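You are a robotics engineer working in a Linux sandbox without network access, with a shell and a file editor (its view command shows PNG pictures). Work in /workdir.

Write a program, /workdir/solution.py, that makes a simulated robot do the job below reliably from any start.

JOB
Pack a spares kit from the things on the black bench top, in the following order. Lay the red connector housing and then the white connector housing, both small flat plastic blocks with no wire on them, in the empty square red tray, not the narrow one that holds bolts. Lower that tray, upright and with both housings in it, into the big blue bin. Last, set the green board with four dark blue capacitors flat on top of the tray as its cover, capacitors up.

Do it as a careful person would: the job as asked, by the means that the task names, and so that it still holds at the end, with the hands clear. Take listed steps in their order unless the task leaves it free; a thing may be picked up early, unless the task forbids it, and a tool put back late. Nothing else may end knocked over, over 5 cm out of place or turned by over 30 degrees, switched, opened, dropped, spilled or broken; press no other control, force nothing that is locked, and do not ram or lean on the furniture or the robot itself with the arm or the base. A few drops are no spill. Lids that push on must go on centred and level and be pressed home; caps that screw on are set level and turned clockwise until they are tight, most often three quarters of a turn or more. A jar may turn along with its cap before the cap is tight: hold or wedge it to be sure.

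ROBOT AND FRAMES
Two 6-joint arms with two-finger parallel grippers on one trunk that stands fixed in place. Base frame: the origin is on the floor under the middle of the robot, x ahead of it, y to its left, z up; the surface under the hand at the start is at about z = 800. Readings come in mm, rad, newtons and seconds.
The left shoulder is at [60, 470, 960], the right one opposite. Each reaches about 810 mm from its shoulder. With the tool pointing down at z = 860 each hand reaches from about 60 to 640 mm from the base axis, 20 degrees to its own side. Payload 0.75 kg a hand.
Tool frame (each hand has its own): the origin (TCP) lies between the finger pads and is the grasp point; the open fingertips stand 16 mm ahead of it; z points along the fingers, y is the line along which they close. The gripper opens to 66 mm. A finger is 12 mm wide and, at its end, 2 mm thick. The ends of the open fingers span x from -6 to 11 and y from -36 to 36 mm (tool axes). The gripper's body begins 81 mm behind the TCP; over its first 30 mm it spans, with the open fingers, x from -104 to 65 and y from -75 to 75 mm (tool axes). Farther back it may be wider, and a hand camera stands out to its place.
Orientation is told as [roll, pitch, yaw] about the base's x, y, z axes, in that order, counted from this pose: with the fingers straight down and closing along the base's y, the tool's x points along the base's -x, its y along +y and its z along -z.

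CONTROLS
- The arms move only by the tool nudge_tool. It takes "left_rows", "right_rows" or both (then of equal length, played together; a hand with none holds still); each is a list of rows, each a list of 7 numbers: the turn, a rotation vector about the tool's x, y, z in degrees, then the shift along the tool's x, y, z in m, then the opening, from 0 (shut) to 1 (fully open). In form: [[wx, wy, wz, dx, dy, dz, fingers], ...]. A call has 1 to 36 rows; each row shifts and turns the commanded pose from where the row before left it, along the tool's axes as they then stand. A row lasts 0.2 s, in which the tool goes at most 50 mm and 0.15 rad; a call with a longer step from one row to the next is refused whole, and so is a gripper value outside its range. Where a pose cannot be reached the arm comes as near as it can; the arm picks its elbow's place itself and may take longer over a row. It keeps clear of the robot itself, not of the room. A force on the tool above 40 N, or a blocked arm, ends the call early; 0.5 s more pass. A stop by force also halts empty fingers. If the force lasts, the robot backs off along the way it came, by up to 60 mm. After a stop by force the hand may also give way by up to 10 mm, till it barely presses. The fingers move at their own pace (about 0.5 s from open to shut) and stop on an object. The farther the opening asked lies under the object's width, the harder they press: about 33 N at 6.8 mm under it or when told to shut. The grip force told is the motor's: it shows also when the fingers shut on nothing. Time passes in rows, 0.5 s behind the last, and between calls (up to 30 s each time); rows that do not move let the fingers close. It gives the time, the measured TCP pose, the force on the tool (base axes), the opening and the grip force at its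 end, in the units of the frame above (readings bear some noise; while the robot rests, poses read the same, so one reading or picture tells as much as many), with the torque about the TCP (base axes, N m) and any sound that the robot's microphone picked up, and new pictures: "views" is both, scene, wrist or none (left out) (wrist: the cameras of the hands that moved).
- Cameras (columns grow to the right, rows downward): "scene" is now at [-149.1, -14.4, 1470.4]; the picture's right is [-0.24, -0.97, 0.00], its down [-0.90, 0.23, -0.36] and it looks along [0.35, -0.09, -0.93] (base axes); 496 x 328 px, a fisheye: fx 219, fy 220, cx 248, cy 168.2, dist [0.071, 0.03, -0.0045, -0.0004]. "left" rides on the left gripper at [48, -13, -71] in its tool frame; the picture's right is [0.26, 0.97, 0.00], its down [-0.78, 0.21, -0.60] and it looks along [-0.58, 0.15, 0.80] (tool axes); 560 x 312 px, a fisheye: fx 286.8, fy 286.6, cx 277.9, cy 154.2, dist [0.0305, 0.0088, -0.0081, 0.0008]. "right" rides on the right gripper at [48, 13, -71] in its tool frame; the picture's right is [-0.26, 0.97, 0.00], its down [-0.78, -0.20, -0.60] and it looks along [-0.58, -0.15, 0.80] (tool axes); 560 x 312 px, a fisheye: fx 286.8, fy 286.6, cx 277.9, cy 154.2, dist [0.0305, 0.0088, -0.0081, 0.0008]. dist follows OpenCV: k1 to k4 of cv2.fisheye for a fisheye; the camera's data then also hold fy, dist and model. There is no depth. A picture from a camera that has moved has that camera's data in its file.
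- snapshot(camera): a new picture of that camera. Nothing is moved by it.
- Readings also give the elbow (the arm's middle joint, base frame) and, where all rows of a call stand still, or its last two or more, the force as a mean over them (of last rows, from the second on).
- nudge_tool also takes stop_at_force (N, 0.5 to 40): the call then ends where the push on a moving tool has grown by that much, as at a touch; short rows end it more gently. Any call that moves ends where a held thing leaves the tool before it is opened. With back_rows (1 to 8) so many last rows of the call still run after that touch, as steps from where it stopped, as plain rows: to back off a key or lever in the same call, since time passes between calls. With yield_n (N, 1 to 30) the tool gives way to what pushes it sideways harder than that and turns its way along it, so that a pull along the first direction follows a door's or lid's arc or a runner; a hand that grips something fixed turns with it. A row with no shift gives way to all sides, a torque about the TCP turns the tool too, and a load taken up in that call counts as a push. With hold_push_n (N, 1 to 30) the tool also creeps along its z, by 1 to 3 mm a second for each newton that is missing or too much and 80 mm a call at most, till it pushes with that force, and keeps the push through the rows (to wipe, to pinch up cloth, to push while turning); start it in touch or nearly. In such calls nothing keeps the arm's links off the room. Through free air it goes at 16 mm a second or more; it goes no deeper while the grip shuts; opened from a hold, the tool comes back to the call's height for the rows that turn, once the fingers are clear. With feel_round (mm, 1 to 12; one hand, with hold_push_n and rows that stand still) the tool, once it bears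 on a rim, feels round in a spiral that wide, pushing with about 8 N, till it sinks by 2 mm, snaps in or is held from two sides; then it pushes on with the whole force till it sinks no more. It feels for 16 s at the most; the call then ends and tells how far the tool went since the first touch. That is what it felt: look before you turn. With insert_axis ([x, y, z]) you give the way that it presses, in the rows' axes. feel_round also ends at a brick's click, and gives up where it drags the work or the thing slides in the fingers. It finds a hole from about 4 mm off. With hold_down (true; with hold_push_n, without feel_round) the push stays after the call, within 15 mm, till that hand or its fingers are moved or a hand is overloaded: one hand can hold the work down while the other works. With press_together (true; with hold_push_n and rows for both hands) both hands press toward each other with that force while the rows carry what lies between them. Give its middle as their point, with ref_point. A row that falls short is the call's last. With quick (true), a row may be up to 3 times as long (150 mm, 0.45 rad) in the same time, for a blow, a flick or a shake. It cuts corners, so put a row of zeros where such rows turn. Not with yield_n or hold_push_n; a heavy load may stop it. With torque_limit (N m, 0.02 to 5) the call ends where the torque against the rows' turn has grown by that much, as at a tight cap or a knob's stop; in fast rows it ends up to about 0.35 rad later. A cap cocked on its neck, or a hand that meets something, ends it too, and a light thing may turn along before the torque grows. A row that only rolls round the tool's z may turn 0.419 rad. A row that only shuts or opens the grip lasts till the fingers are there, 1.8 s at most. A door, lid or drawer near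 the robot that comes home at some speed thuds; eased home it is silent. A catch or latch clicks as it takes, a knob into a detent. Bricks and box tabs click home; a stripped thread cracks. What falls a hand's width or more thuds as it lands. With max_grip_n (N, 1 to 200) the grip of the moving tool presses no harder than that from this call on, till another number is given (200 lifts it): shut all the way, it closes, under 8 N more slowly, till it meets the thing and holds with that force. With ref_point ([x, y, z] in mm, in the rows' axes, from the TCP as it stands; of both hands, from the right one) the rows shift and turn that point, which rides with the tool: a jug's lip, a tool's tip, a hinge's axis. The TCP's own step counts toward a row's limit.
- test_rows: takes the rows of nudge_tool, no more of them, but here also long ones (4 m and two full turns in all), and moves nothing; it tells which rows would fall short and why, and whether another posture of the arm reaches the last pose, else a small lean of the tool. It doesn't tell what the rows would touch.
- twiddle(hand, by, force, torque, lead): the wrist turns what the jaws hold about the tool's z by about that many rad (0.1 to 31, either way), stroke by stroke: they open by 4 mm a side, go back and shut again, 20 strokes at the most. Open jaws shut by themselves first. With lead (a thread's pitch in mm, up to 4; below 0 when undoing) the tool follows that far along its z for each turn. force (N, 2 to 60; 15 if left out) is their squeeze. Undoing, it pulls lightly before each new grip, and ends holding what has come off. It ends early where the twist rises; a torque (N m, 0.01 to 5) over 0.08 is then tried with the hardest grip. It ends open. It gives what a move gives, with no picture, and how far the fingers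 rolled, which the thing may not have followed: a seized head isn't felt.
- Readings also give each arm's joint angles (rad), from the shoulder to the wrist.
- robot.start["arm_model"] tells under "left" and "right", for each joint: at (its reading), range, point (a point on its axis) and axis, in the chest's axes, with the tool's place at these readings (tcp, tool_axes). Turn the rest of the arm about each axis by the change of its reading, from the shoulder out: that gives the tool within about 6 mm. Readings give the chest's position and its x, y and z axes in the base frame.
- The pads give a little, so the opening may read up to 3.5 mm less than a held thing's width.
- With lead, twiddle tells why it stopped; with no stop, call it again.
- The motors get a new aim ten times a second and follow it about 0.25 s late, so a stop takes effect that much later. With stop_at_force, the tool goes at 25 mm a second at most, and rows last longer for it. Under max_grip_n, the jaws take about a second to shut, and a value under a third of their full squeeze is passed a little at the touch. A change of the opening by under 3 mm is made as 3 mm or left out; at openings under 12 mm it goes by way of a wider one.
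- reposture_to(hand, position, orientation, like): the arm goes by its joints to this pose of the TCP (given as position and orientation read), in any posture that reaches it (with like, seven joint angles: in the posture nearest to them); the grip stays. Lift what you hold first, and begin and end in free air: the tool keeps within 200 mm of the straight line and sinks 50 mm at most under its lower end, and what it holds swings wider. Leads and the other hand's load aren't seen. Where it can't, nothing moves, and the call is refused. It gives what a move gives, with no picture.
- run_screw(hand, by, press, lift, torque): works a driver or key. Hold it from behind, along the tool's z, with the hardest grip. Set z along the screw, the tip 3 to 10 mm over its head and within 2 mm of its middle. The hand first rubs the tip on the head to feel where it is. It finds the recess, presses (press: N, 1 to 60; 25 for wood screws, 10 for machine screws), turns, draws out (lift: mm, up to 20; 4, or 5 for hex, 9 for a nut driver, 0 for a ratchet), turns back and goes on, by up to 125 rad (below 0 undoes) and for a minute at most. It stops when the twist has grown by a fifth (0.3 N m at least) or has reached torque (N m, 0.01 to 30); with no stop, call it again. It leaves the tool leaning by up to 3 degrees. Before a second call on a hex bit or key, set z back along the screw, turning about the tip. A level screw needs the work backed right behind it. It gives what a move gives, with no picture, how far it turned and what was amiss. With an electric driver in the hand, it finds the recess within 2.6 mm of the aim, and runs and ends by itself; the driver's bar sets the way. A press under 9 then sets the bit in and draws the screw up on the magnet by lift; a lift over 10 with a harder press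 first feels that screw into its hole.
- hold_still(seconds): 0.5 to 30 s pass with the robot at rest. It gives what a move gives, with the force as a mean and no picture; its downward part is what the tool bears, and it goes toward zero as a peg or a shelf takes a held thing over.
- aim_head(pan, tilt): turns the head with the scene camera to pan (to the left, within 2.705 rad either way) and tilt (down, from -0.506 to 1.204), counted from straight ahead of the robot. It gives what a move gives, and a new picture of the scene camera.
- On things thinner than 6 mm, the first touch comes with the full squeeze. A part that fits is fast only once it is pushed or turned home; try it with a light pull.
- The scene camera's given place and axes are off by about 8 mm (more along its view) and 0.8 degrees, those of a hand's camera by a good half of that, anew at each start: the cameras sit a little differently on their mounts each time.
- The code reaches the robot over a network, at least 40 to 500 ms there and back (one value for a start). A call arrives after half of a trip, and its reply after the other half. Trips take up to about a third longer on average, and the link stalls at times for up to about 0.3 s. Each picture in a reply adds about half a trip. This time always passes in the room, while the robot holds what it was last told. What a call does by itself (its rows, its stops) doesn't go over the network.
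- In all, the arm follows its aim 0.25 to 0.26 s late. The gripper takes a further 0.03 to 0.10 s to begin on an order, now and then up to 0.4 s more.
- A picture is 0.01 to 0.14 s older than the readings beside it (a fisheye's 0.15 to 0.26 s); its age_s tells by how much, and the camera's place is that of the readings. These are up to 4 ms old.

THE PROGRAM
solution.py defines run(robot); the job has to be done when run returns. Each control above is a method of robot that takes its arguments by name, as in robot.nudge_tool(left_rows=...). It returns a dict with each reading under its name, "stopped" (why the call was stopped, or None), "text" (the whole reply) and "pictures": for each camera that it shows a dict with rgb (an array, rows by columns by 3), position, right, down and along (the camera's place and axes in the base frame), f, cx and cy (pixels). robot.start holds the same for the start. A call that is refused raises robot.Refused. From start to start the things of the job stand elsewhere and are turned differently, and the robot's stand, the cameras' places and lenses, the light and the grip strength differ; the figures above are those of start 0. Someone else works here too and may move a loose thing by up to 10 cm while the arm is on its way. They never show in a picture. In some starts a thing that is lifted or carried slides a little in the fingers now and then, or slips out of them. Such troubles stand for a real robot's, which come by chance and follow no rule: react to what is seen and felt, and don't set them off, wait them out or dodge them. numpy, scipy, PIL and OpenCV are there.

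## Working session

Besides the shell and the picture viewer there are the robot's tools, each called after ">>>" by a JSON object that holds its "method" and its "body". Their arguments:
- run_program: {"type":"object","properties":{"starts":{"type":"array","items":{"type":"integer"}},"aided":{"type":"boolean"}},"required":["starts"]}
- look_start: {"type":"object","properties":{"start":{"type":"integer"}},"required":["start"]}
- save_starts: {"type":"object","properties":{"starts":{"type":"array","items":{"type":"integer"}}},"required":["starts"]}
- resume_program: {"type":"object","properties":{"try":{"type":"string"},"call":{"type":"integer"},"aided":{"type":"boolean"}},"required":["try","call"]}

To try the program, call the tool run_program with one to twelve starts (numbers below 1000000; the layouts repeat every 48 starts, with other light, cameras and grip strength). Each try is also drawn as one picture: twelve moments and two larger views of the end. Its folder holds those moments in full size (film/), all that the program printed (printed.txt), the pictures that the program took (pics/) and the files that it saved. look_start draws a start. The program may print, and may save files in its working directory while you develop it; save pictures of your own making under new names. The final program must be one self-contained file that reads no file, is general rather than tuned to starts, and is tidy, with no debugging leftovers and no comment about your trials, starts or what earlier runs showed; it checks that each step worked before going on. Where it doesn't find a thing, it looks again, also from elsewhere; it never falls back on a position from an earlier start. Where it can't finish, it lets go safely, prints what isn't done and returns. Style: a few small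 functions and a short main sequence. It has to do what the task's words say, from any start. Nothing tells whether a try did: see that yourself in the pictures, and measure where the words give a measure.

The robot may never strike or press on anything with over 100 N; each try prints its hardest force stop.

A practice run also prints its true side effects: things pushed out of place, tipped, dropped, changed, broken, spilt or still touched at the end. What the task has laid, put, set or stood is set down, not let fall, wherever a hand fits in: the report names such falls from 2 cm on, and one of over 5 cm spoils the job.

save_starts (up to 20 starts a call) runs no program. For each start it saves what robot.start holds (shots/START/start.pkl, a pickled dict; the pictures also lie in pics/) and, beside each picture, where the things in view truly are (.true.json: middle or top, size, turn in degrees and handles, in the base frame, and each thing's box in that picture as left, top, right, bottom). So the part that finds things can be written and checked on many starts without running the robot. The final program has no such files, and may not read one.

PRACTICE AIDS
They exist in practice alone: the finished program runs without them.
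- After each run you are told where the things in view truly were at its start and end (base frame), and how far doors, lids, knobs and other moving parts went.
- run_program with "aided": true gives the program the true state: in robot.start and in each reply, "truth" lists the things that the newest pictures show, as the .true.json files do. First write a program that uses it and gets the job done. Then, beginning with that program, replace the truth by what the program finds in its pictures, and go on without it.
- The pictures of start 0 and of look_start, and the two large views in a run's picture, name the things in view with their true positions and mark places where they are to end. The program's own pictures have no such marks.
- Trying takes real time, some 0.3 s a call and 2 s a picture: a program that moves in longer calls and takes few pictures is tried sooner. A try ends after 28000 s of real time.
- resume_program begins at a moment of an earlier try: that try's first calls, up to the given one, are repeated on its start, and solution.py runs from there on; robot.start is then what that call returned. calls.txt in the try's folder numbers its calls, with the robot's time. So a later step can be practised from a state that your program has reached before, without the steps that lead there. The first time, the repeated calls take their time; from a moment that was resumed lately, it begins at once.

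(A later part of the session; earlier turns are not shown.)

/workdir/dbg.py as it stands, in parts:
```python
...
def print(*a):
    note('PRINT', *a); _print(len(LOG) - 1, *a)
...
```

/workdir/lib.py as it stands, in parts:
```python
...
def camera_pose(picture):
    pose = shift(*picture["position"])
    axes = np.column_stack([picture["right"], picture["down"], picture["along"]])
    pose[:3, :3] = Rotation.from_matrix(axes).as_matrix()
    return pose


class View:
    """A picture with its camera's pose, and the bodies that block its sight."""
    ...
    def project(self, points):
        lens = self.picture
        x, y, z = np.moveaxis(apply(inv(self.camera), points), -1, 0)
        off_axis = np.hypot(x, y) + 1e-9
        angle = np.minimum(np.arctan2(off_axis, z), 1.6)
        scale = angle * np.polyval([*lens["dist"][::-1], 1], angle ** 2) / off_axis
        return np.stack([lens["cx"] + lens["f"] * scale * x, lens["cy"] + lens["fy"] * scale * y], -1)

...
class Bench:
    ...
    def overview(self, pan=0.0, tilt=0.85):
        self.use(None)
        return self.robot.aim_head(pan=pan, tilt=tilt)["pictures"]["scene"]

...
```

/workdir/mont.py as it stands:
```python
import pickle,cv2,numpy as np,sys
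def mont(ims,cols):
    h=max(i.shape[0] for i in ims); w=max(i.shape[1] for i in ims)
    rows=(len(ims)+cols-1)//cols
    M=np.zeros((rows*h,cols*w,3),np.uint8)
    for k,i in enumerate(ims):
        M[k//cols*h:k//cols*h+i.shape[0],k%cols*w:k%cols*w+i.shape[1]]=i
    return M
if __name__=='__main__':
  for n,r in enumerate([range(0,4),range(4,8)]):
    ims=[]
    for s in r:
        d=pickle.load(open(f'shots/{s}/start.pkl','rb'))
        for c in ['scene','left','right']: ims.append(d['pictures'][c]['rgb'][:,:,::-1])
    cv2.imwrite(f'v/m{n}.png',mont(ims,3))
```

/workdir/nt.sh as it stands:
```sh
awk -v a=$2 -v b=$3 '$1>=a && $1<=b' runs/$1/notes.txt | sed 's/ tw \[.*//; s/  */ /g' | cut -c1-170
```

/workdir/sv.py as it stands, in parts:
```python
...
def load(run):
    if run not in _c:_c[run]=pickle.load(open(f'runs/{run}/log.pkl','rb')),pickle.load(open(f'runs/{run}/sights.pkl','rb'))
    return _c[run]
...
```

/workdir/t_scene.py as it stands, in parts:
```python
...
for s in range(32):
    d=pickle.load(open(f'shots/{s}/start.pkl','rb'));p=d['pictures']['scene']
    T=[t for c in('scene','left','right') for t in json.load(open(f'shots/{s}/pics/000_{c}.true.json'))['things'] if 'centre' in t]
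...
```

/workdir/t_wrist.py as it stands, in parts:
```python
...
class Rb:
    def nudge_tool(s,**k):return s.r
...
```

View /workdir/runs/010_start7/film.png

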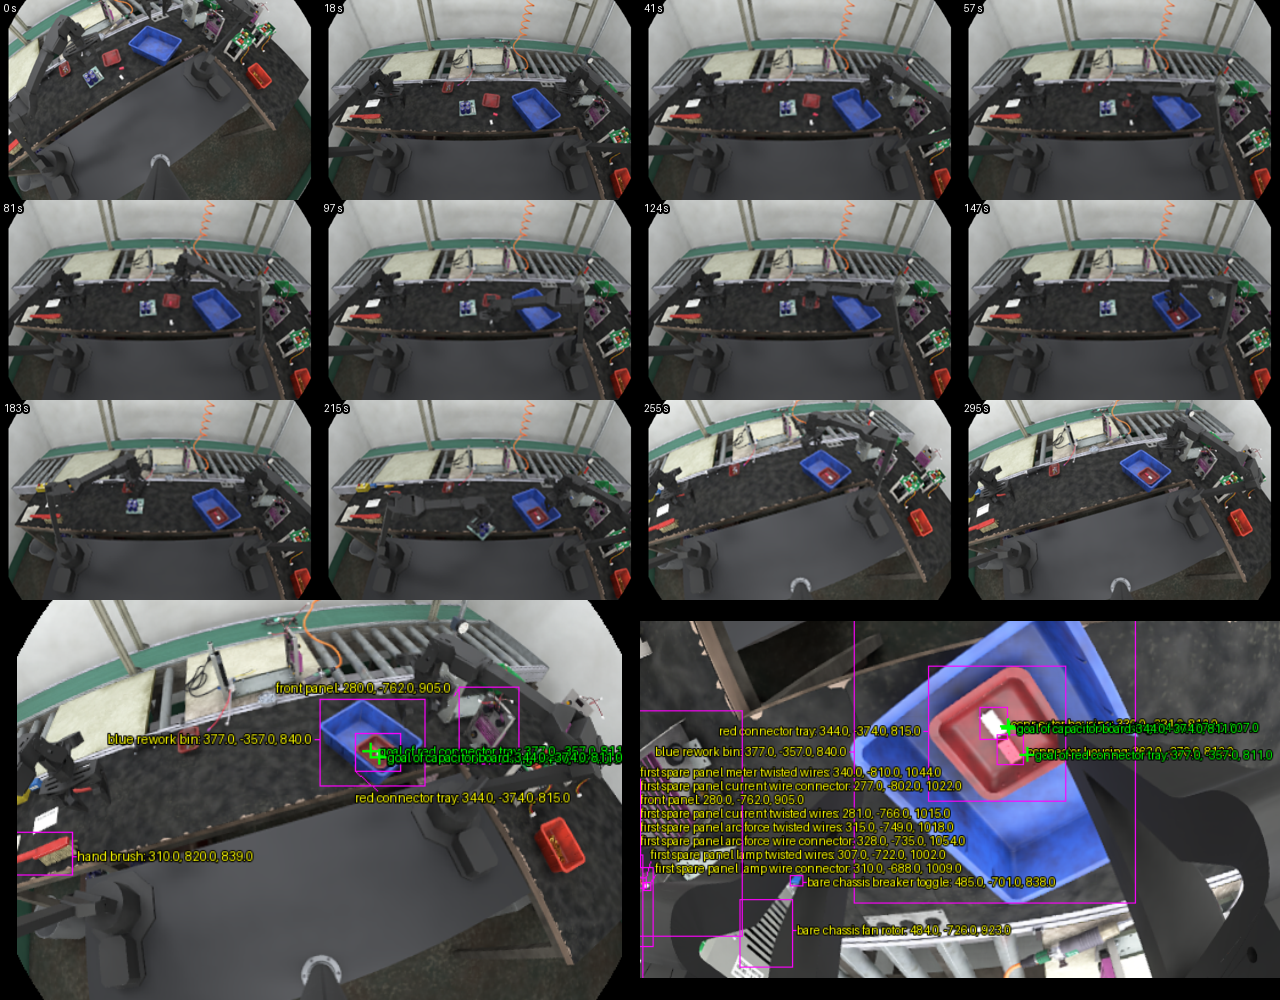

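```bash
cd /workdir && cat > an7.py <<'E'
from sv import *
import glob,os
ims=[]
for st in (0,2,7,8,9,11):
    L,S=load('010_start%d'%st)
    p=[r for n,k,r in L if n=='aim_head'][0]['pictures']['scene'];v=View(p,camera_pose(p))
    xs=np.arange(800,50,-2.5);ys=np.arange(750,-750,-2.5)
    g=np.stack(np.broadcast_arrays(xs[:,None],ys[None],800.),-1)
    u=v.project(g).astype(np.float32);im=cv2.remap(p['rgb'][:,:,::-1].copy(),u,None,cv2.INTER_CUBIC)
    im=np.clip((im/255.)**.7*255,0,255).astype(np.uint8)
    for x in range(100,800,100):
        r=int((800-x)/2.5);cv2.line(im,(0,r),(30,r),(0,255,255),1);cv2.line(im,(290,r),(310,r),(0,255,255),1);cv2.putText(im,str(x),(32,r+4),0,.4,(0,255,255),1)
    cv2.putText(im,str(st),(560,20),0,.6,(0,255,0),2);ims.append(im)
cv2.imwrite('v/a.png',mont(ims,2))
E
python3 an7.py; python3 - <<'E'
import json
for s in range(32):
    T=[t for c in('scene','left','right') for t in json.load(open(f'/workdir/shots/{s}/pics/000_{c}.true.json'))['things'] if 'centre' in t]
    o=None
    for t in T:
        if t['name']=='red bolt tray': o=(t['centre'][0]-569,t['centre'][1]-288)
        if t['name']=='front panel': o=(t['centre'][0]-230,t['centre'][1]+712)
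    h=[t['centre'][0] for t in T if t['name']=='connector housing']
    print(s,o,min(h),end=' | ')
E
```

```text
0 None 283.0 | 1 (0.0, 0.0) 275.0 | 2 (0.0, 0.0) 217.0 | 3 (0.0, 0.0) 346.0 | 4 (0.0, 0.0) 305.0 | 5 None 318.0 | 6 None 320.0 | 7 None 311.0 | 8 (0.0, -50.0) 309.0 | 9 None 309.0 | 10 (0.0, 0.0) 219.0 | 11 (0.0, 0.0) 248.0 | 12 (0.0, 0.0) 326.0 | 13 (0.0, -50.0) 347.0 | 14 (0.0, 0.0) 261.0 | 15 (0.0, -50.0) 360.0 | 16 (0.0, 0.0) 212.0 | 17 None 348.0 | 18 (0.0, 0.0) 230.0 | 19 (0.0, 0.0) 249.0 | 20 None 215.0 | 21 None 291.0 | 22 (0.0, 0.0) 332.0 | 23 None 258.0 | 24 (0.0, 0.0) 258.0 | 25 None 290.0 | 26 (0.0, 0.0) 240.0 | 27 None 318.0 | 28 (0.0, -50.0) 211.0 | 29 (0.0, -50.0) 312.0 | 30 None 265.0 | 31 None 321.0 | 
```

View /workdir/v/a.png

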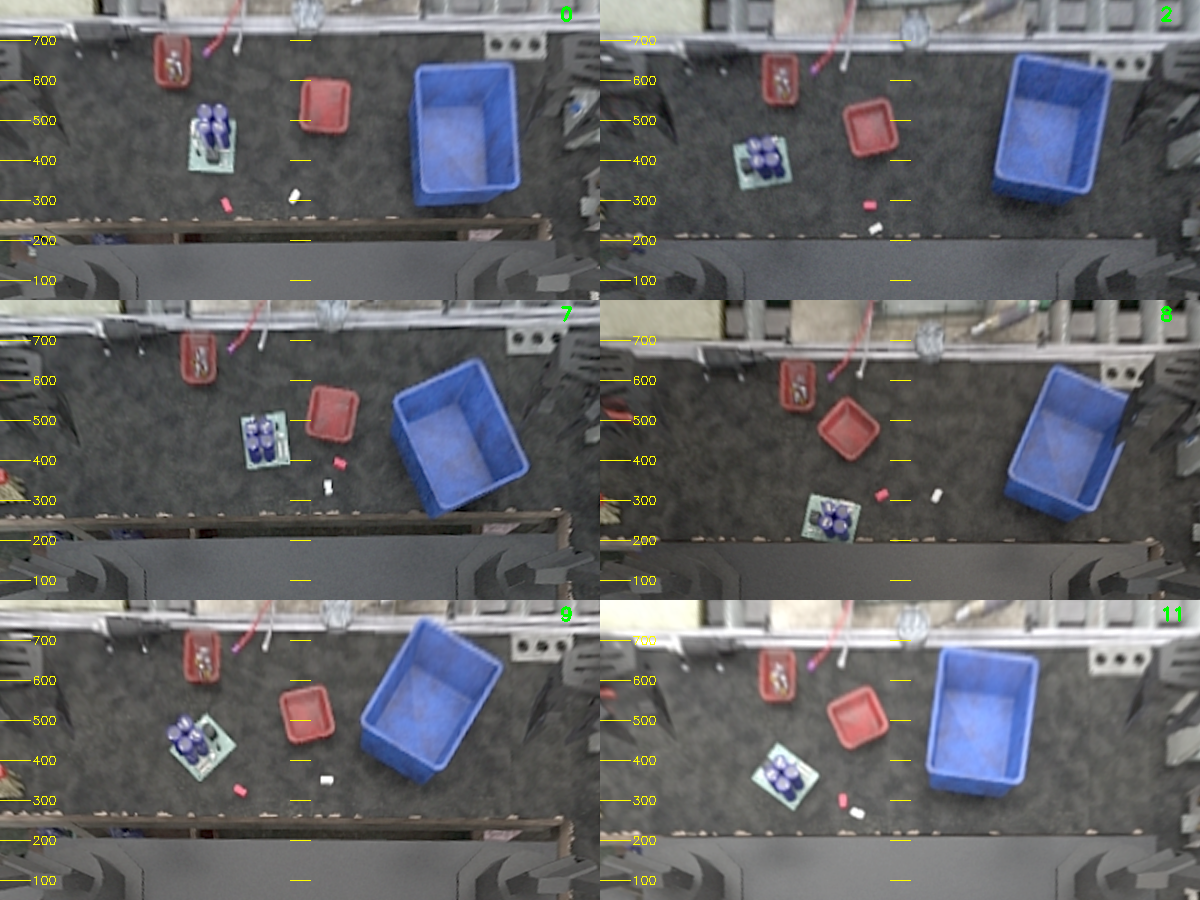

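```bash
cd /workdir && sh nt.sh 010_start10 88 240 | cut -c1-150; echo; sh nt.sh 010_start8 54 62;  sh nt.sh 010_start8 150 172
```

```text
 90 sight r tray r0 first 1.00/0.45 best 1.00/0.45 at [435.4 38. 800.2] yaw 67.2 tilt 0.4 moved 6.1 err [ 0.4 -4. ] -0.8
 94 sight r tray r0 first 1.00/0.47 best 1.00/0.47 at [435.5 38.2 799.9] yaw 67.1 tilt 0.4 moved 0.3 err [ 0.5 -3.8] -0.9
 97 lower r from [-0.2 -1.1 32.2] to [ 0.1 -0.5 1.3] lead [-0.7 2.7 5.3] calls 3 stretch 510
 98 grip 0 gap 2.0 force 33.1
 99 carry underside [91] lead [0. 0. 0.] gap 0.0
100 grip 28 gap 28.1 force 0.0
100 PRINT Trying again: the right arm stopped short: stopped in row 7 (right hand): the held thing left the tool; the commanded pose is now the measur
104 sight r bin r130 first 1.00/0.62 best 1.00/0.62 at [ 471.7 -325.9 800. ] yaw 30.5 tilt 0.0 moved 0.6 err [-0.3 1.1] 0.5
107 sight l tray r130 first 0.31/1.00 best 1.00/0.89 at [422. 11.7 800. ] yaw 63.5 tilt 0.0 moved 29.8 err [2. 1.7] 0.5
109 sight l red h r130 first 0.00/1.00 best 0.42/1.00 NONE
113 sight l red h r130 first 0.53/1.00 best 0.53/1.00 NONE
115 sight l red h r130 first 0.30/1.00 best 0.40/1.00 NONE
117 sight l red h r130 first 0.42/1.00 best 0.42/1.00 NONE
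121 sight l red h r130 first 0.55/1.00 best 0.55/1.00 NONE
123 sight l red h r130 first 0.42/1.00 best 0.42/1.00 NONE
125 sight l red h r130 first 0.35/1.00 best 0.42/1.00 NONE
128 sight r red h r130 first 0.00/1.00 best 0.00/1.00 NONE
130 sight r red h r130 first 0.00/1.00 best 0.00/1.00 NONE
132 sight r red h r130 first 0.00/1.00 best 0.00/1.00 NONE
134 sight r red h r130 first 0.00/1.00 best 0.00/1.00 NONE
136 sight r red h r130 first 0.00/1.00 best 0.85/1.00 at [386.3 2.4 800.8] yaw 105.3 tilt 0.1 moved 134.5 err [-2.7 -5.6] -0.7
138 sight r white r130 first 0.38/1.00 best 0.88/1.00 at [414.6 -17.9 803.2] yaw 133.9 tilt 0.0 moved 14.2 err [-1.4 -2.9] 0.9
141 sight l tray r130 first 1.00/1.00 best 1.00/1.00 at [421.6 11.4 800. ] yaw 63.6 tilt 0.0 moved 0.4 err [1.6 1.4] 0.6
141 PICK right tray grasp [35] lean 21 open 30 t 255.2
145 sight r tray r0 first 1.00/0.44 best 1.00/0.44 at [418.4 6.5 799.6] yaw 61.1 tilt 1.0 moved 5.9 err [-1.6 -3.5] -1.9
149 sight r tray r0 first 1.00/0.47 best 1.00/0.47 at [419. 5.9 799.2] yaw 61.4 tilt 1.5 moved 0.8 err [-1. -4.1] -1.6
153 lower r from [-0.7 -0.3 31.6] to [ 0.2 -0.3 -0.6] lead [0.6 0.5 3.8] calls 4 stretch 471
154 grip 0 gap 2.0 force 32.2
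156 carry underside [92, 113] lead [-0.5 -3. 11.3] gap 2.0
157 sight r bin r130 first 0.88/0.24 best 0.88/0.24 at [ 471.9 -330.9 800.1] yaw 29.9 tilt 0.2 moved 5.0 err [-0.1 -3.9] -0.1
158 carry underside [118] lead [2.6 0.6 6.2] gap 2.0
162 lower r from [-1.5 0.5 27.3] to [1.5 0.3 6.1] lead [-0.6 -2.6 -4.2] calls 3 stretch 437
163 grip 28 gap 27.8 force 0.0
166 sight r bin r130 first 1.00/0.60 best 1.00/0.60 at [ 471.6 -325.9 800. ] yaw 30.5 tilt 0.0 moved 0.2 err [-0.4 1.1] 0.5
168 sight r tray r130 first 1.00/0.96 best 1.00/0.96 at [ 492.3 -357.4 804. ] yaw -58.3 tilt 0.0 moved 1.9 err [0.3 1.6] -0.3
170 sight r red h r130 first 0.00/1.00 best 0.28/1.00 NONE
174 sight l red h r130 first 0.85/1.00 best 0.88/1.00 at [570.4 237.5 800.3] yaw 151.3 tilt 0.1 moved 4.2 err [0.4 1.5] 0.3
177 sight r white r130 first 0.35/1.00 best 0.35/1.00 NONE
181 sight l white r130 first 1.00/1.00 best 1.00/1.00 at [573. 151.5 801.1] yaw 2.6 tilt 0.1 moved 4.6 err [0. 1.5] -0.4
183 sight l red h r130 first 0.88/1.00 best 0.88/1.00 at [569.2 238.1 801.3] yaw 151.9 tilt 0.1 moved 1.3 err [-0.8 2.1] 0.9
183 PICK left red housing grasp [15] lean 13 open 34 t 331.3
186 sight l red h r0 first 0.82/1.00 best 0.82/1.00 at [569.8 234.9 801.4] yaw 150.8 tilt 0.2 moved 3.3 err [-0.2 -1.1] -0.2
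189 lower l from [-2.3 2.3 22.7] to [ 2.7 -1.9 6.2] lead [ 0.7 5.1 -6.1] calls 3 stretch 516
190 grip 33.6 gap 33.6 force 0.1
190 PRINT Trying again: the fingers met something above the red housing.
194 sight r tray r130 first 1.00/0.95 best 1.00/0.95 at [ 492.2 -358. 804. ] yaw -58.2 tilt 0.0 moved 0.6 err [0.2 1. ] -0.2
197 sight l red h r130 first 0.88/1.00 best 0.88/1.00 at [570.5 235.6 802.1] yaw 152.2 tilt 0.2 moved 1.0 err [-0.5 2.6] 0.2
199 sight l red h r130 first 0.85/1.00 best 0.88/1.00 at [571.3 235.3 800.6] yaw 152.8 tilt 0.1 moved 0.9 err [0.3 2.3] 0.8
199 PICK left red housing grasp [15] lean 13 open 34 t 371.9
202 sight l red h r0 first 0.85/1.00 best 0.85/1.00 at [571.1 232.5 801.6] yaw 151.7 tilt 0.1 moved 2.8 err [ 0.1 -0.5] -0.3
205 lower l from [-1. 3.2 21.7] to [ 1.4 -4.3 6.5] lead [-2.2 6.1 -7. ] calls 3 stretch 518
206 grip 33.6 gap 33.9 force 0.1
206 PRINT Trying again: the fingers met something above the red housing.
210 sight r tray r130 first 1.00/0.95 best 1.00/0.95 at [ 492.6 -357.4 804. ] yaw -58.3 tilt 0.0 moved 0.7 err [0.6 1.6] -0.3
213 sight l red h r130 first 0.90/1.00 best 0.90/1.00 at [570.6 233.2 801.7] yaw 155.6 tilt 0.1 moved 0.9 err [-0.4 2.2] 2.6
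215 sight l red h r130 first 0.90/1.00 best 0.90/1.00 at [570.2 233.5 802.8] yaw 154.1 tilt 0.1 moved 0.5 err [-0.8 2.5] 1.1
215 PICK left red housing grasp [15] lean 13 open 34 t 412.4
218 sight l red h r0 first 0.82/1.00 best 0.82/1.00 at [571.3 230.5 801.5] yaw 152.6 tilt 0.2 moved 3.1 err [ 0.3 -0.5] -0.4
222 lower l from [-1.9 3.8 23.3] to [ 3.8 -0.4 4.1] lead [-5.8 -5.1 -4.9] calls 4 stretch 519
223 grip 0 gap 15.4 force 33.9
225 carry underside [32, 59] lead [-0.1 -3. 6.9] gap 0.0
226 grip 22 gap 22.0 force 0.1
226 PRINT Trying again: the red housing slipped out of the fingers.
230 sight r tray r130 first 1.00/0.93 best 1.00/0.93 at [ 492.4 -357.2 804. ] yaw -58.2 tilt 0.0 moved 0.3 err [0.4 1.8] -0.2
233 sight l red h r130 first 0.72/1.00 best 0.72/1.00 at [567.8 230.3 800.8] yaw 154.4 tilt 0.2 moved 3.5 err [-1.2 1.3] 0.4
235 sight l red h r130 first 0.72/1.00 best 0.72/1.00 at [567.3 229.8 800.4] yaw 156.9 tilt 0.2 moved 0.6 err [-1.7 0.8] 2.9
235 PICK left red housing grasp [15] lean 13 open 34 t 465.4
238 sight l red h r0 first 0.90/1.00 best 0.90/1.00 at [569.1 228.3 800.6] yaw 154.2 tilt 0.1 moved 2.4 err [ 0.1 -0.7] 0.2

 56 sight r white r130 first 1.00/1.00 best 1.00/1.00 at [ 311.8 -101.4 805.4] yaw 150.6 tilt 0.1 moved 1.2 err [ 2.8 -0.4] -1.4
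 56 PICK left white housing grasp [17] lean 24 open 34 t 111.3
 60 sight l white r0 first 0.12/1.00 best 0.12/1.00 NONE
 61 grip 33.9 gap 33.9 force 0.0
 61 PRINT Trying again: the white housing is not where it was.
150 sight l white r0 first 0.10/1.00 best 0.10/1.00 NONE
151 grip 33.9 gap 33.9 force 0.0
151 PRINT Trying again: the white housing is not where it was.
154 sight l tray r130 first 1.00/1.00 best 1.00/1.00 at [462.6 111.1 800. ] yaw 49.4 tilt 0.0 moved 0.4 err [ 0.6 -2.9] 1.4
156 sight l red h r130 first 1.00/1.00 best 1.00/1.00 at [473.3 127.2 805.4] yaw 49.8 tilt 0.6 moved 0.3 err [ 0.3 -2.8] 1.8
159 sight r white r130 first 1.00/1.00 best 1.00/1.00 at [ 310.1 -104. 811.5] yaw 151.2 tilt 0.2 moved 0.1 err [ 1.1 -3. ] -0.8
161 sight r white r130 first 1.00/1.00 best 1.00/1.00 at [ 310.1 -103.9 812.1] yaw 151.2 tilt 0.2 moved 0.1 err [ 1.1 -2.9] -0.8
161 PICK left white housing grasp [2] lean 13 open 34 t 324.8
166 sight l white r0 first 0.97/1.00 best 0.97/1.00 at [ 303.5 -107.8 803.2] yaw 153.8 tilt 0.2 moved 7.7 err [-5.5 -6.8] 1.8
170 sight l white r0 first 1.00/1.00 best 1.00/1.00 at [ 303.2 -107.4 802. ] yaw 153.3 tilt 0.2 moved 0.5 err [-5.8 -6.4] 1.3
172 lower l from [-1.3 1.5 20.6] to [-0.9 -0.8 1.3] lead [ 3.9 -1.8 7.9] calls 2 stretch 591
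```

View /workdir/runs/010_start10/film.png

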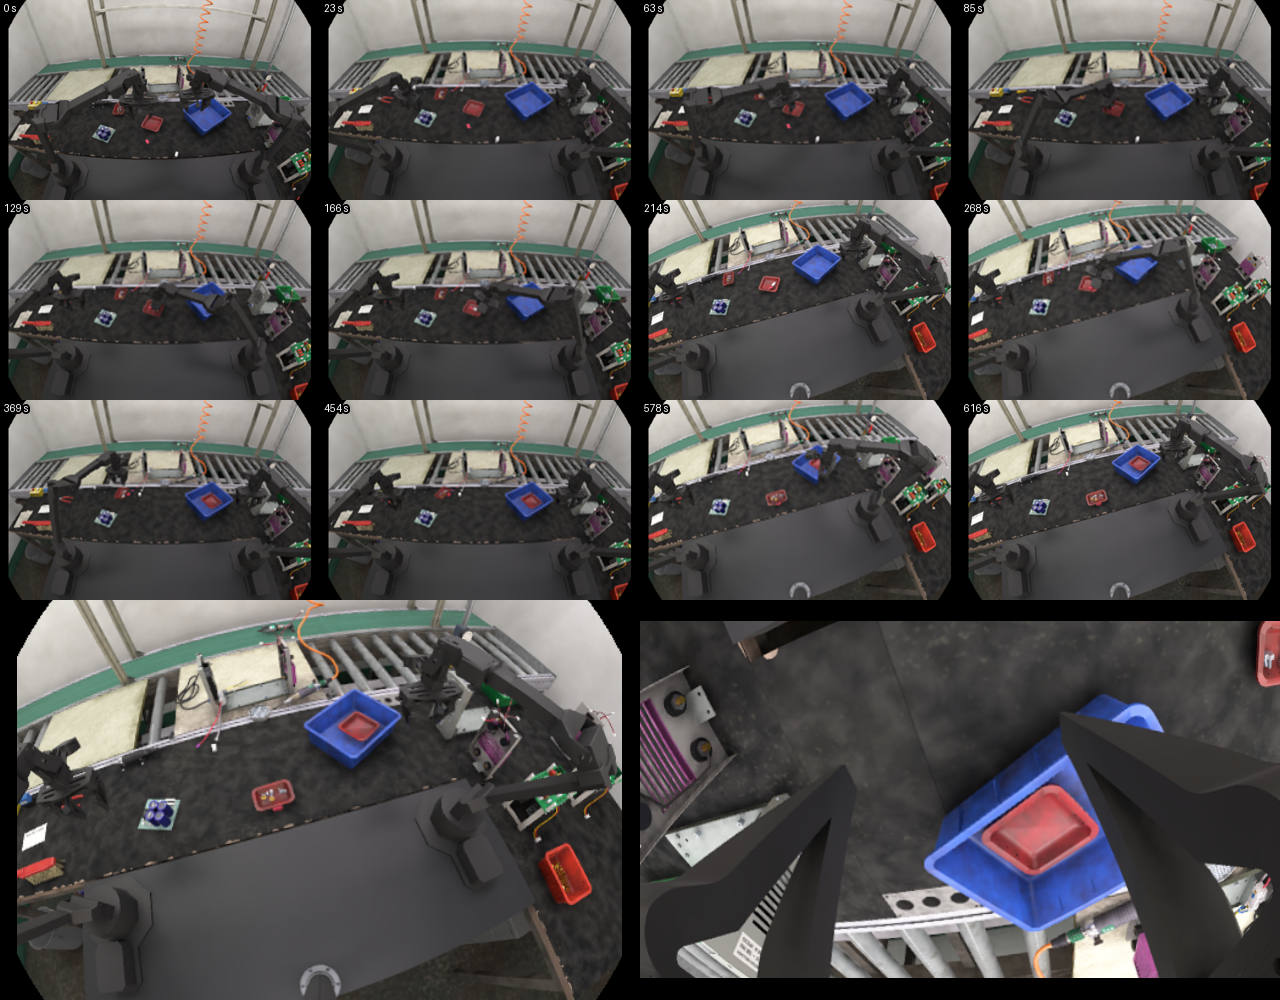

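```bash
cd /workdir && python3 sv.py 010_start10:90,107,109,136,145,157,168,174,186 z=0.75 c=3; python3 - <<'E'
import pickle
L=pickle.load(open('/workdir/runs/010_start10/log.pkl','rb'))
for i in list(range(97,101))+list(range(153,158)):
    n,k,r=L[i];print(i,n,len(k.get('right_rows',[])),r['t'],r['right_position'],r['right_finger_gap'],r['right_force'],r['stopped'],[l for l in r['text'].split('\n') if 'sound' in l or 'hear' in l])
for i,(n,k,r) in enumerate(L[:185]):
    if i>85 and r.get('pictures') and r.get('truth'):
        print(i,[(t['name'][:9],t['centre'],{q:t[q] for q in t if q not in('name','centre','box','size','yaw','handles')}) for t in r['truth'] if t['name'] in('connector housing','red connector tray') and 'centre' in t]) if i in (90,107,136,145,149,157,168,174) else 0
E
```

```text
97 nudge_tool 2 169.6 [414.9, -11.7, 827.7] 29.9 [2.8, 2.9, 4.9] None []
98 nudge_tool 2 171.0 [414.5, -11.5, 826.3] 2.0 [0.7, -0.2, 5.2] None []
99 nudge_tool 7 173.9 [415.2, -8.8, 917.5] 0.0 [6.7, 7.7, 2.4] stopped in row 7 (right hand): the held thing left the tool; the commanded pose is now the measured one []
100 nudge_tool 2 175.2 [415.4, -9.0, 917.3] 28.1 [-1.2, -0.6, -0.8] None []
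153 nudge_tool 1 278.1 [394.3, -41.4, 824.6] 29.9 [0.8, 0.9, 5.8] None []
154 nudge_tool 2 279.6 [393.6, -41.1, 823.1] 2.0 [1.5, 2.9, 4.8] None []
155 nudge_tool 7 281.9 [395.4, -41.3, 917.7] 2.0 [0.8, 0.4, -9.3] None ['heard: thud']
156 nudge_tool 23 287.2 [381.4, -358.4, 938.3] 2.0 [12.4, 7.6, -2.5] None ['heard: thud']
157 nudge_tool 1 288.1 [381.2, -358.6, 938.3] 2.0 [12.5, 7.1, -3.0] None []
90 [('connector', [439.0, 59.0, 808.0], {'tilt': 0, 'foot_top_z': [804.0, 813.0]}), ('connector', [429.0, 28.0, 808.0], {'tilt': 0, 'foot_top_z': [804.0, 813.0]}), ('red conne', [435.0, 42.0, 811.0], {'tilt': 0, 'foot_top_z': [800.0, 822.0]})]
107 [('connector', [389.0, 8.0, 811.0], {'tilt': 90, 'foot_top_z': [804.0, 818.0]}), ('connector', [416.0, -15.0, 808.0], {'tilt': 0, 'foot_top_z': [804.0, 813.0]}), ('red conne', [420.0, 10.0, 811.0], {'tilt': 0, 'foot_top_z': [800.0, 822.0]})]
136 [('connector', [389.0, 8.0, 811.0], {'tilt': 90, 'foot_top_z': [804.0, 818.0]}), ('connector', [416.0, -15.0, 808.0], {'tilt': 0, 'foot_top_z': [804.0, 813.0]}), ('red conne', [420.0, 10.0, 811.0], {'tilt': 0, 'foot_top_z': [800.0, 822.0]})]
145 [('connector', [389.0, 8.0, 811.0], {'tilt': 90, 'foot_top_z': [804.0, 818.0]}), ('connector', [416.0, -15.0, 808.0], {'tilt': 0, 'foot_top_z': [804.0, 813.0]}), ('red conne', [420.0, 10.0, 811.0], {'tilt': 0, 'foot_top_z': [800.0, 822.0]})]
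149 [('connector', [389.0, 8.0, 811.0], {'tilt': 90, 'foot_top_z': [804.0, 818.0]}), ('connector', [416.0, -15.0, 808.0], {'tilt': 0, 'foot_top_z': [804.0, 813.0]}), ('red conne', [420.0, 10.0, 811.0], {'tilt': 0, 'foot_top_z': [800.0, 822.0]})]
157 [('connector', [570.0, 236.0, 804.0], {'tilt': 180, 'foot_top_z': [800.0, 809.0]}), ('connector', [573.0, 150.0, 804.0], {'tilt': 0, 'foot_top_z': [800.0, 809.0]}), ('red conne', [408.0, -408.0, 919.0], {'tilt': 0, 'foot_top_z': [907.0, 930.0]})]
168 [('connector', [570.0, 236.0, 804.0], {'tilt': 180, 'foot_top_z': [800.0, 809.0]}), ('connector', [573.0, 150.0, 804.0], {'tilt': 0, 'foot_top_z': [800.0, 809.0]}), ('red conne', [492.0, -359.0, 815.0], {'tilt': 0, 'foot_top_z': [804.0, 826.0]})]
174 [('connector', [570.0, 236.0, 804.0], {'tilt': 180, 'foot_top_z': [800.0, 809.0]}), ('connector', [573.0, 150.0, 804.0], {'tilt': 0, 'foot_top_z': [800.0, 809.0]}), ('red conne', [492.0, -359.0, 815.0], {'tilt': 0, 'foot_top_z': [804.0, 826.0]})]
```

View /workdir/v/a.png

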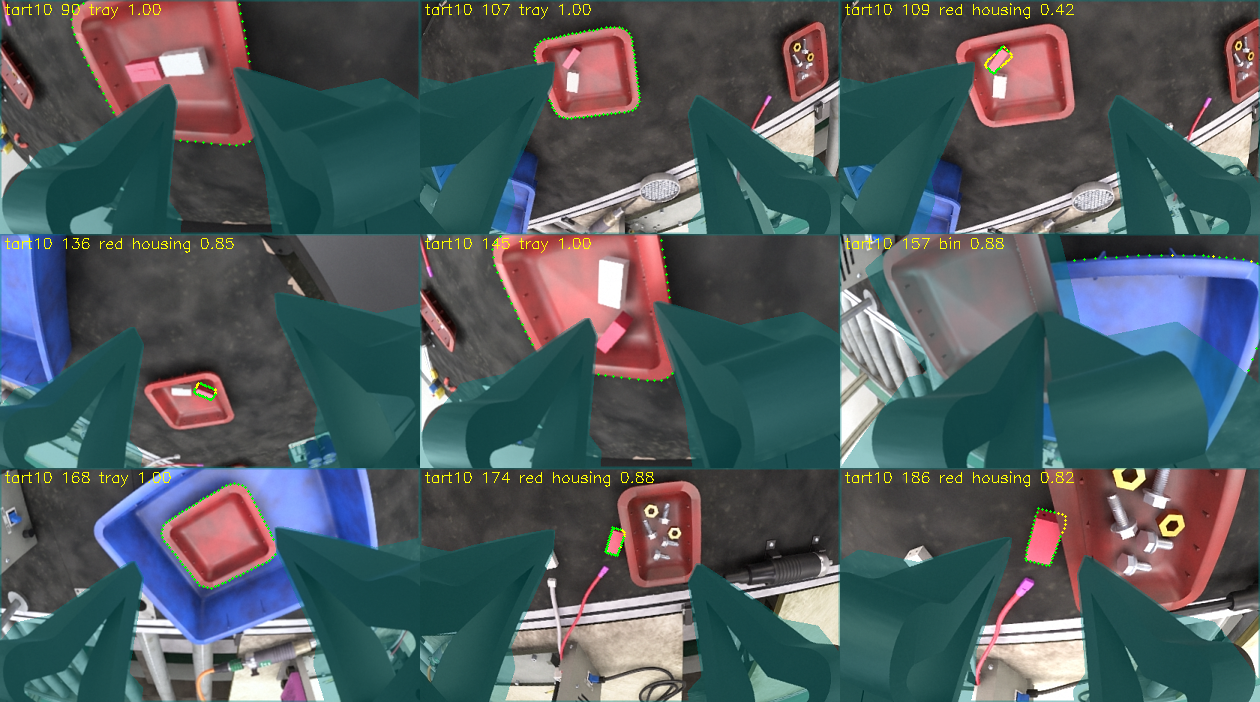

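```bash
cd /workdir && sed -n 152,158p runs/010_start10/calls.txt | cut -c1-200; python3 - <<'E'
import pickle
L=pickle.load(open('/workdir/runs/010_start10/log.pkl','rb'))
rows=L[155][1]['right_rows']
open('/workdir/solution.py','w').write('''
ROWS=%r
def show(r):
    print(r['t'],r['right_position'],r['right_finger_gap'],r['right_gripper_force'],r['right_force'],r['stopped'],'thud' in r['text'],[(t['centre'],t['tilt']) for t in r['truth'] if t['name'] in('connector housing','red connector tray') and 'centre' in t])
def run(robot):
    for row in [[0]*7]+ROWS+[[0]*7]*2:
        show(robot.nudge_tool(right_rows=[row],views='wrist'))
'''%rows)
E
```

```text
152 277.2 s nudge_tool
153 278.1 s nudge_tool
154 279.6 s nudge_tool
155 281.9 s nudge_tool
156 287.2 s nudge_tool
157 288.1 s nudge_tool
158 289.9 s nudge_tool
```

>>> {"method": "resume_program", "body": {"try": "010_start10", "call": 154, "aided": true}}

```text
start 10: the program ran to its end; ended at 290 s after 10 calls; force stops 0; side effects: housing tray is still touched; picture: runs/011_start10/film.png
truly, at the start (base frame, mm): connector housing middle [304.0, 68.0, 804.0], turned -152.0 degrees; red connector tray top [435.0, 41.0, 803.0], turned 68.0 degrees; connector housing middle [219.0, -98.0, 804.0], turned -18.0 degrees; red connector tray middle [435.0, 41.0, 811.0], turned 68.0 degrees; blue rework bin middle [472.0, -327.0, 840.0], turned -150.0 degrees; capacitor board middle [362.0, 358.0, 825.0], turned 72.0 degrees; brass nut middle [540.0, 280.0, 807.0], turned -80.0 degrees; hex bolt middle [560.0, 275.0, 808.0], turned -74.0 degrees; red bolt tray middle [569.0, 288.0, 811.0], turned -91.0 degrees
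truly, at the end (base frame, mm): connector housing middle [504.0, 156.0, 807.0], turned 34.0 degrees; red connector tray top [423.0, 6.0, 893.0], turned 62.0 degrees; connector housing middle [445.0, 34.0, 898.0], turned 151.0 degrees; red connector tray middle [423.0, 6.0, 901.0], turned 62.0 degrees; blue rework bin middle [472.0, -327.0, 840.0], turned -150.0 degrees; capacitor board middle [362.0, 358.0, 825.0], turned 72.0 degrees; sleeved lead connector middle [612.0, 140.0, 803.0], turned 162.0 degrees; screw dish middle [687.0, -36.0, 810.0], turned -90.0 degrees; driver bit middle [694.0, -114.0, 818.0], slid to 0.0 (shut 0.0, open 3.0); sleeved lead middle [697.0, 119.0, 814.0]; red lead middle [689.0, 146.0, 817.0]; brass nut middle [540.0, 280.0, 807.0], turned -80.0 degrees; hex bolt middle [560.0, 275.0, 808.0], turned -74.0 degrees; hex bolt middle [545.0, 295.0, 808.0], turned -109.0 degrees; red bolt tray middle [569.0, 288.0, 811.0], turned -91.0 degrees; hex bolt middle [595.0, 285.0, 808.0], turned 149.0 degrees
truly, parts that move: bare chassis fan rotor turns from 0 (shut) to 360 (open) degrees: -0 at the start, -0 to -0 on the way, -0 at the end; bare chassis breaker toggle turns from -25 (shut) to 25 (open) degrees: -25 at the start, -25 to -25 on the way, -25 at the end; right pallet stop turns from 0 (shut) to 175 (open) degrees: -0 at the start, -0 to -0 on the way, -0 at the end; red air valve turns from 0 (shut) to 90 (open) degrees: -0 at the start, -0 to -0 on the way, -0 at the end; current knob turns from -135 (shut) to 135 (open) degrees: 0 at the start, 0 to 0 on the way, 0 at the end; driver bit slides from 0 (shut) to 3 (open) mm: 0 at the start, 0 to 0 on the way, 0 at the end; left pallet stop turns from 0 (shut) to 175 (open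) degrees: -0 at the start, -0 to -0 on the way, -0 at the end; driver direction switch turns from 0 (shut) to 90 (open) degrees: 0 at the start, 0 to 0 on the way, 0 at the end
280.5 [393.7, -41.1, 822.9] 2.0 32.8 [1.7, 3.0, 5.0] None False [([388.0, 5.0, 812.0], 91), ([415.0, -17.0, 809.0], 2), ([419.0, 7.0, 812.0], 2)]
281.6 [392.5, -42.0, 825.5] 2.0 33.1 [-7.0, -7.7, -3.0] None False [([388.0, 4.0, 814.0], 90), ([414.0, -19.0, 811.0], 1), ([418.0, 5.0, 814.0], 1)]
282.7 [392.2, -42.3, 827.1] 2.0 33.1 [-4.7, -4.6, -5.9] None False [([387.0, 4.0, 815.0], 89), ([414.0, -20.0, 812.0], 1), ([418.0, 5.0, 814.0], 1)]
283.7 [391.4, -43.7, 838.1] 2.0 32.6 [-0.1, -0.2, -10.0] None False [([387.0, 2.0, 825.0], 89), ([413.0, -21.0, 823.0], 1), ([418.0, 3.0, 825.0], 1)]
284.8 [392.4, -42.7, 865.4] 6.7 2.5 [0.2, 0.0, -9.3] None False [([387.0, 1.0, 841.0], 76), ([413.0, -22.0, 841.0], 21), ([417.0, 1.0, 835.0], 21)]
285.8 [394.1, -40.8, 890.7] 2.0 33.7 [0.1, 0.4, -8.6] None True [([504.0, 156.0, 807.0], 90), ([443.0, 35.0, 870.0], 179), ([422.0, 6.0, 873.0], 1)]
286.9 [394.5, -40.9, 910.6] 2.0 32.8 [0.1, -0.3, -8.1] None False [([504.0, 156.0, 807.0], 90), ([444.0, 35.0, 889.0], 179), ([423.0, 6.0, 893.0], 1)]
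287.9 [394.7, -40.7, 917.8] 2.0 32.5 [0.5, 0.7, -8.9] None False [([504.0, 156.0, 807.0], 90), ([445.0, 34.0, 896.0], 179), ([423.0, 6.0, 900.0], 1)]
288.9 [395.0, -40.8, 918.3] 2.0 32.9 [-0.2, 1.9, -8.8] None False [([504.0, 156.0, 807.0], 90), ([445.0, 34.0, 897.0], 179), ([423.0, 6.0, 900.0], 1)]
290.0 [395.1, -40.7, 919.0] 2.0 33.2 [1.6, 2.5, -7.8] None False [([504.0, 156.0, 807.0], 90), ([445.0, 34.0, 898.0], 179), ([423.0, 6.0, 901.0], 1)]
```

```bash
cd /workdir && sh nt.sh 010_start11 126 140 | cut -c1-150;sh nt.sh 010_start11 186 262 | cut -c1-150 | grep -v 'red h\|white'; echo; sh nt.sh 010_start13 118 134 | cut -c1-150; sh nt.sh 010_start13 170 184 | cut -c1-150; python3 - <<'E'
import pickle,numpy as np
L=pickle.load(open('/workdir/runs/010_start11/log.pkl','rb'))
for i in range(222,240):
    n,k,r=L[i];print(i,n,len(k.get('right_rows',[])),r['t'],r['right_position'],r['right_finger_gap'],r['right_force'],r['stopped'] and r['stopped'][:60],'thud' in r['text'])
E
```

```text
130 lower l from [ 0.9 3.2 40.9] to [-1. 0.4 -0.1] lead [1.4 1.4 0.2] calls 5 stretch 336
131 grip 0 gap 59.5 force 33.1
133 carry underside [50, 54] lead [0. 0. 0.] gap 0.0
134 grip 66.0 gap 66.0 force 0.1
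134 PRINT Trying again: the left arm stopped short: stopped in row 1 (left hand): the held thing left the tool; the commanded pose is now the measured
139 sight r bin r130 first 1.00/0.55 best 1.00/0.55 at [ 420.6 -187.5 800. ] yaw 82.4 tilt 0.0 moved 0.6 err [ 1.6 -5.5] 0.4
186 sight l board r130 first 0.84/0.83 best 0.85/0.83 at [274.6 43.7 800. ] yaw 45.7 tilt 0.0 moved 1.9 err [-0.4 -9.3] -0.3
186 PICK right board grasp [0] lean 0 open 66.0 t 363.8
190 sight r board r0 first 0.05/0.77 best 0.05/0.77 NONE
191 grip 66.0 gap 66.0 force 0.2
191 PRINT Trying again: the board is not where it was.
194 sight r bin r130 first 1.00/0.52 best 1.00/0.52 at [ 420.2 -187.8 800. ] yaw 82.3 tilt 0.0 moved 0.2 err [ 1.2 -5.8] 0.3
197 sight l board r130 first 0.10/0.85 best 0.95/0.76 at [364.8 64.9 800. ] yaw 44.5 tilt 0.0 moved 92.7 err [ -2.2 -10.1] 0.5
200 sight r tray r130 first 1.00/0.95 best 1.00/0.95 at [ 453. -186.1 804. ] yaw 84.0 tilt 0.0 moved 0.6 err [ 1. -4.1] 0.0
207 sight l board r130 first 0.86/0.84 best 0.86/0.84 at [365.7 66.1 800. ] yaw 44.7 tilt 0.0 moved 1.5 err [-1.3 -8.9] 0.7
207 PICK right board grasp [1] lean 10 open 66.0 t 414.0
211 sight r board r0 first 0.87/0.59 best 0.87/0.59 at [375.3 64.5 796.7] yaw 44.1 tilt 1.2 moved 9.7 err [ 8.3 -10.5] 0.1
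215 sight r board r0 first 0.86/0.58 best 0.86/0.58 at [375. 64.6 796.8] yaw 44.1 tilt 1.1 moved 0.3 err [ 8. -10.4] 0.1
218 lower r from [-6.6 -1.4 33.8] to [ 0.3 -0.4 1.5] lead [ 7.6 0.5 10.5] calls 3 stretch 583
219 grip 0 gap 60.5 force 32.5
220 carry underside [23] lead [0. 0. 0.] gap 60.5
224 carry underside [53] lead [ 0.8 3.5 13.4] gap 60.2
234 lower r from [-1.3 -3.3 21.8] to [0.3 0.3 2.1] lead [-5.3 -3.5 -5.7] calls 9 stretch 583
235 grip 66.0 gap 66.0 force 0.0
237 grip 66.0 gap 66.0 force 0.1
237 PRINT Trying again: the right arm stopped short: stopped in row 6 (right hand): the force on the tool passed its limit at 40 N (the readings are f
239 sight r bin r130 first 1.00/0.55 best 1.00/0.55 at [ 420.9 -187.8 800. ] yaw 82.3 tilt 0.0 moved 0.6 err [ 1.9 -5.8] 0.3
242 sight l board r130 first 0.96/0.83 best 0.96/0.83 at [366.3 64.3 800. ] yaw 48.7 tilt 0.0 moved 8.7 err [-0.7 -8.7] -0.3
245 sight r tray r130 first 1.00/0.94 best 1.00/0.94 at [ 452.8 -186.1 804. ] yaw 84.1 tilt 0.0 moved 0.8 err [ 0.8 -4.1] 0.1
252 sight l board r130 first 0.93/0.83 best 0.93/0.83 at [366.5 64.2 800. ] yaw 48.6 tilt 0.0 moved 0.2 err [-0.5 -8.8] -0.4
252 PICK right board grasp [1] lean 10 open 66.0 t 497.6
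256 sight r board r0 first 0.85/0.60 best 0.85/0.60 at [374.2 61.9 797.1] yaw 48.2 tilt 1.2 moved 8.0 err [ 7.2 -11.1] -0.8
260 sight r board r0 first 0.85/0.60 best 0.85/0.60 at [374.3 62.1 796.9] yaw 48.1 tilt 1.3 moved 0.3 err [ 7.3 -10.9] -0.9

120 lower l from [-2. 1.4 40.8] to [-0.5 0.2 -0.9] lead [2.1 0.4 2.2] calls 5 stretch 511
121 grip 0 gap 59.8 force 24.9
123 carry underside [30, 44] lead [0. 0. 0.] gap 0.0
124 grip 66.0 gap 65.9 force 0.1
124 PRINT Trying again: the left arm stopped short: stopped in row 8 (left hand): the held thing left the tool; the commanded pose is now the measured
130 sight r bin r130 first 1.00/0.67 best 1.00/0.67 at [ 353.1 -300.5 800. ] yaw 175.9 tilt 0.0 moved 1.0 err [-1.9 5.5] 0.9
133 sight l board r130 first 0.08/0.92 best 0.94/0.67 at [403.3 77.5 800. ] yaw 1.0 tilt 0.0 moved 69.7 err [ -0.7 -10.5] -0.0
172 lower l from [-0. -0. 41.9] to [-0.4 0.1 -0.9] lead [ 1.6 -0.3 1.1] calls 5 stretch 421
173 grip 0 gap 59.6 force 24.9
175 carry underside [40, 60] lead [0. 0. 0.] gap 0.0
176 grip 66.0 gap 65.9 force 0.0
176 PRINT Trying again: the left arm stopped short: stopped in row 9 (left hand): the held thing left the tool; the commanded pose is now the measured
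181 sight r bin r130 first 1.00/0.69 best 1.00/0.69 at [ 352.7 -301.2 800. ] yaw 175.9 tilt 0.0 moved 0.3 err [-2.3 4.8] 0.9
184 sight l board r130 first 0.04/0.96 best 1.00/0.40 at [300.4 42.2 798.8] yaw 33.9 tilt 0.0 moved 87.1 err [ -1.6 -11.8] -0.1
222 nudge_tool 3 444.4 [332.9, 25.5, 913.1] 60.5 [18.8, 33.4, -0.8] None False
223 reposture_to 0 445.8 [329.9, 20.6, 913.6] 60.5 [-14.3, -26.2, -7.7] None False
224 nudge_tool 1 447.2 [345.2, 48.3, 896.3] 60.2 [4.6, 7.4, 2.5] None False
225 nudge_tool 2 448.7 [347.6, 54.0, 861.3] 60.2 [4.3, 5.2, 4.4] None False
226 nudge_tool 2 450.1 [347.6, 54.4, 846.8] 60.2 [-15.8, -30.0, -1.0] None False
227 nudge_tool 1 451.4 [349.2, 57.7, 842.0] 60.2 [-16.4, -30.9, 0.8] None False
228 nudge_tool 1 452.6 [349.8, 58.9, 841.8] 60.0 [-8.2, -17.1, 4.9] None False
229 nudge_tool 1 453.8 [350.8, 59.8, 841.8] 60.0 [13.1, 20.7, 12.4] None False
230 nudge_tool 1 455.1 [350.9, 59.4, 841.7] 60.0 [16.5, 26.9, 9.8] None False
231 nudge_tool 1 456.3 [350.5, 58.9, 841.7] 60.0 [17.3, 31.0, 11.5] None False
232 nudge_tool 1 457.7 [349.4, 57.8, 841.6] 60.0 [17.7, 30.5, 11.0] None False
233 nudge_tool 1 458.9 [349.4, 57.8, 841.6] 60.0 [18.6, 30.7, 12.3] None False
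234 nudge_tool 1 460.1 [349.2, 57.6, 841.6] 60.0 [17.3, 29.9, 12.9] None False
235 nudge_tool 2 461.5 [345.3, 52.9, 831.6] 66.0 [2.7, 3.2, 4.4] None False
236 nudge_tool 7 463.9 [336.5, 39.6, 916.7] 66.0 [-1.6, -3.8, -9.0] None False
237 nudge_tool 2 465.3 [336.3, 39.9, 918.0] 66.0 [-0.3, -2.4, -7.5] None False
238 nudge_tool 10 468.4 [355.2, -236.0, 1037.9] 66.0 [14.6, 11.4, 3.4] None False
239 nudge_tool 1 469.6 [355.2, -237.0, 1037.7] 66.0 [12.0, 11.2, 2.7] None False
```

```bash
cd /workdir && cat > mkex.py <<'E'
import pickle,sys
L=pickle.load(open('/workdir/runs/010_start10/log.pkl','rb'))
rows=L[155][1]['right_rows']
open('/workdir/solution.py','w').write('''
ROWS=%r
def show(r):
    print(r['t'],r['right_position'][2],r['right_finger_gap'],r['right_gripper_force'],r['stopped'],'thud' in r['text'],[(t['centre'],t['tilt']) for t in r['truth'] if t['name'] in('connector housing','red connector tray') and 'centre' in t])
def run(robot):
    show(robot.nudge_tool(right_rows=[[0]*7]*2,views='wrist',max_grip_n=%s))
    for rows in %s:
        show(robot.nudge_tool(right_rows=rows,views='wrist'))
'''%(rows,sys.argv[1],{'one':'[ROWS,[[0]*7]*5]','each':'[[r] for r in ROWS]+[[[0]*7]*3]'}[sys.argv[2]]))
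E
python3 mkex.py 7 each
```

```text
(no output)
```

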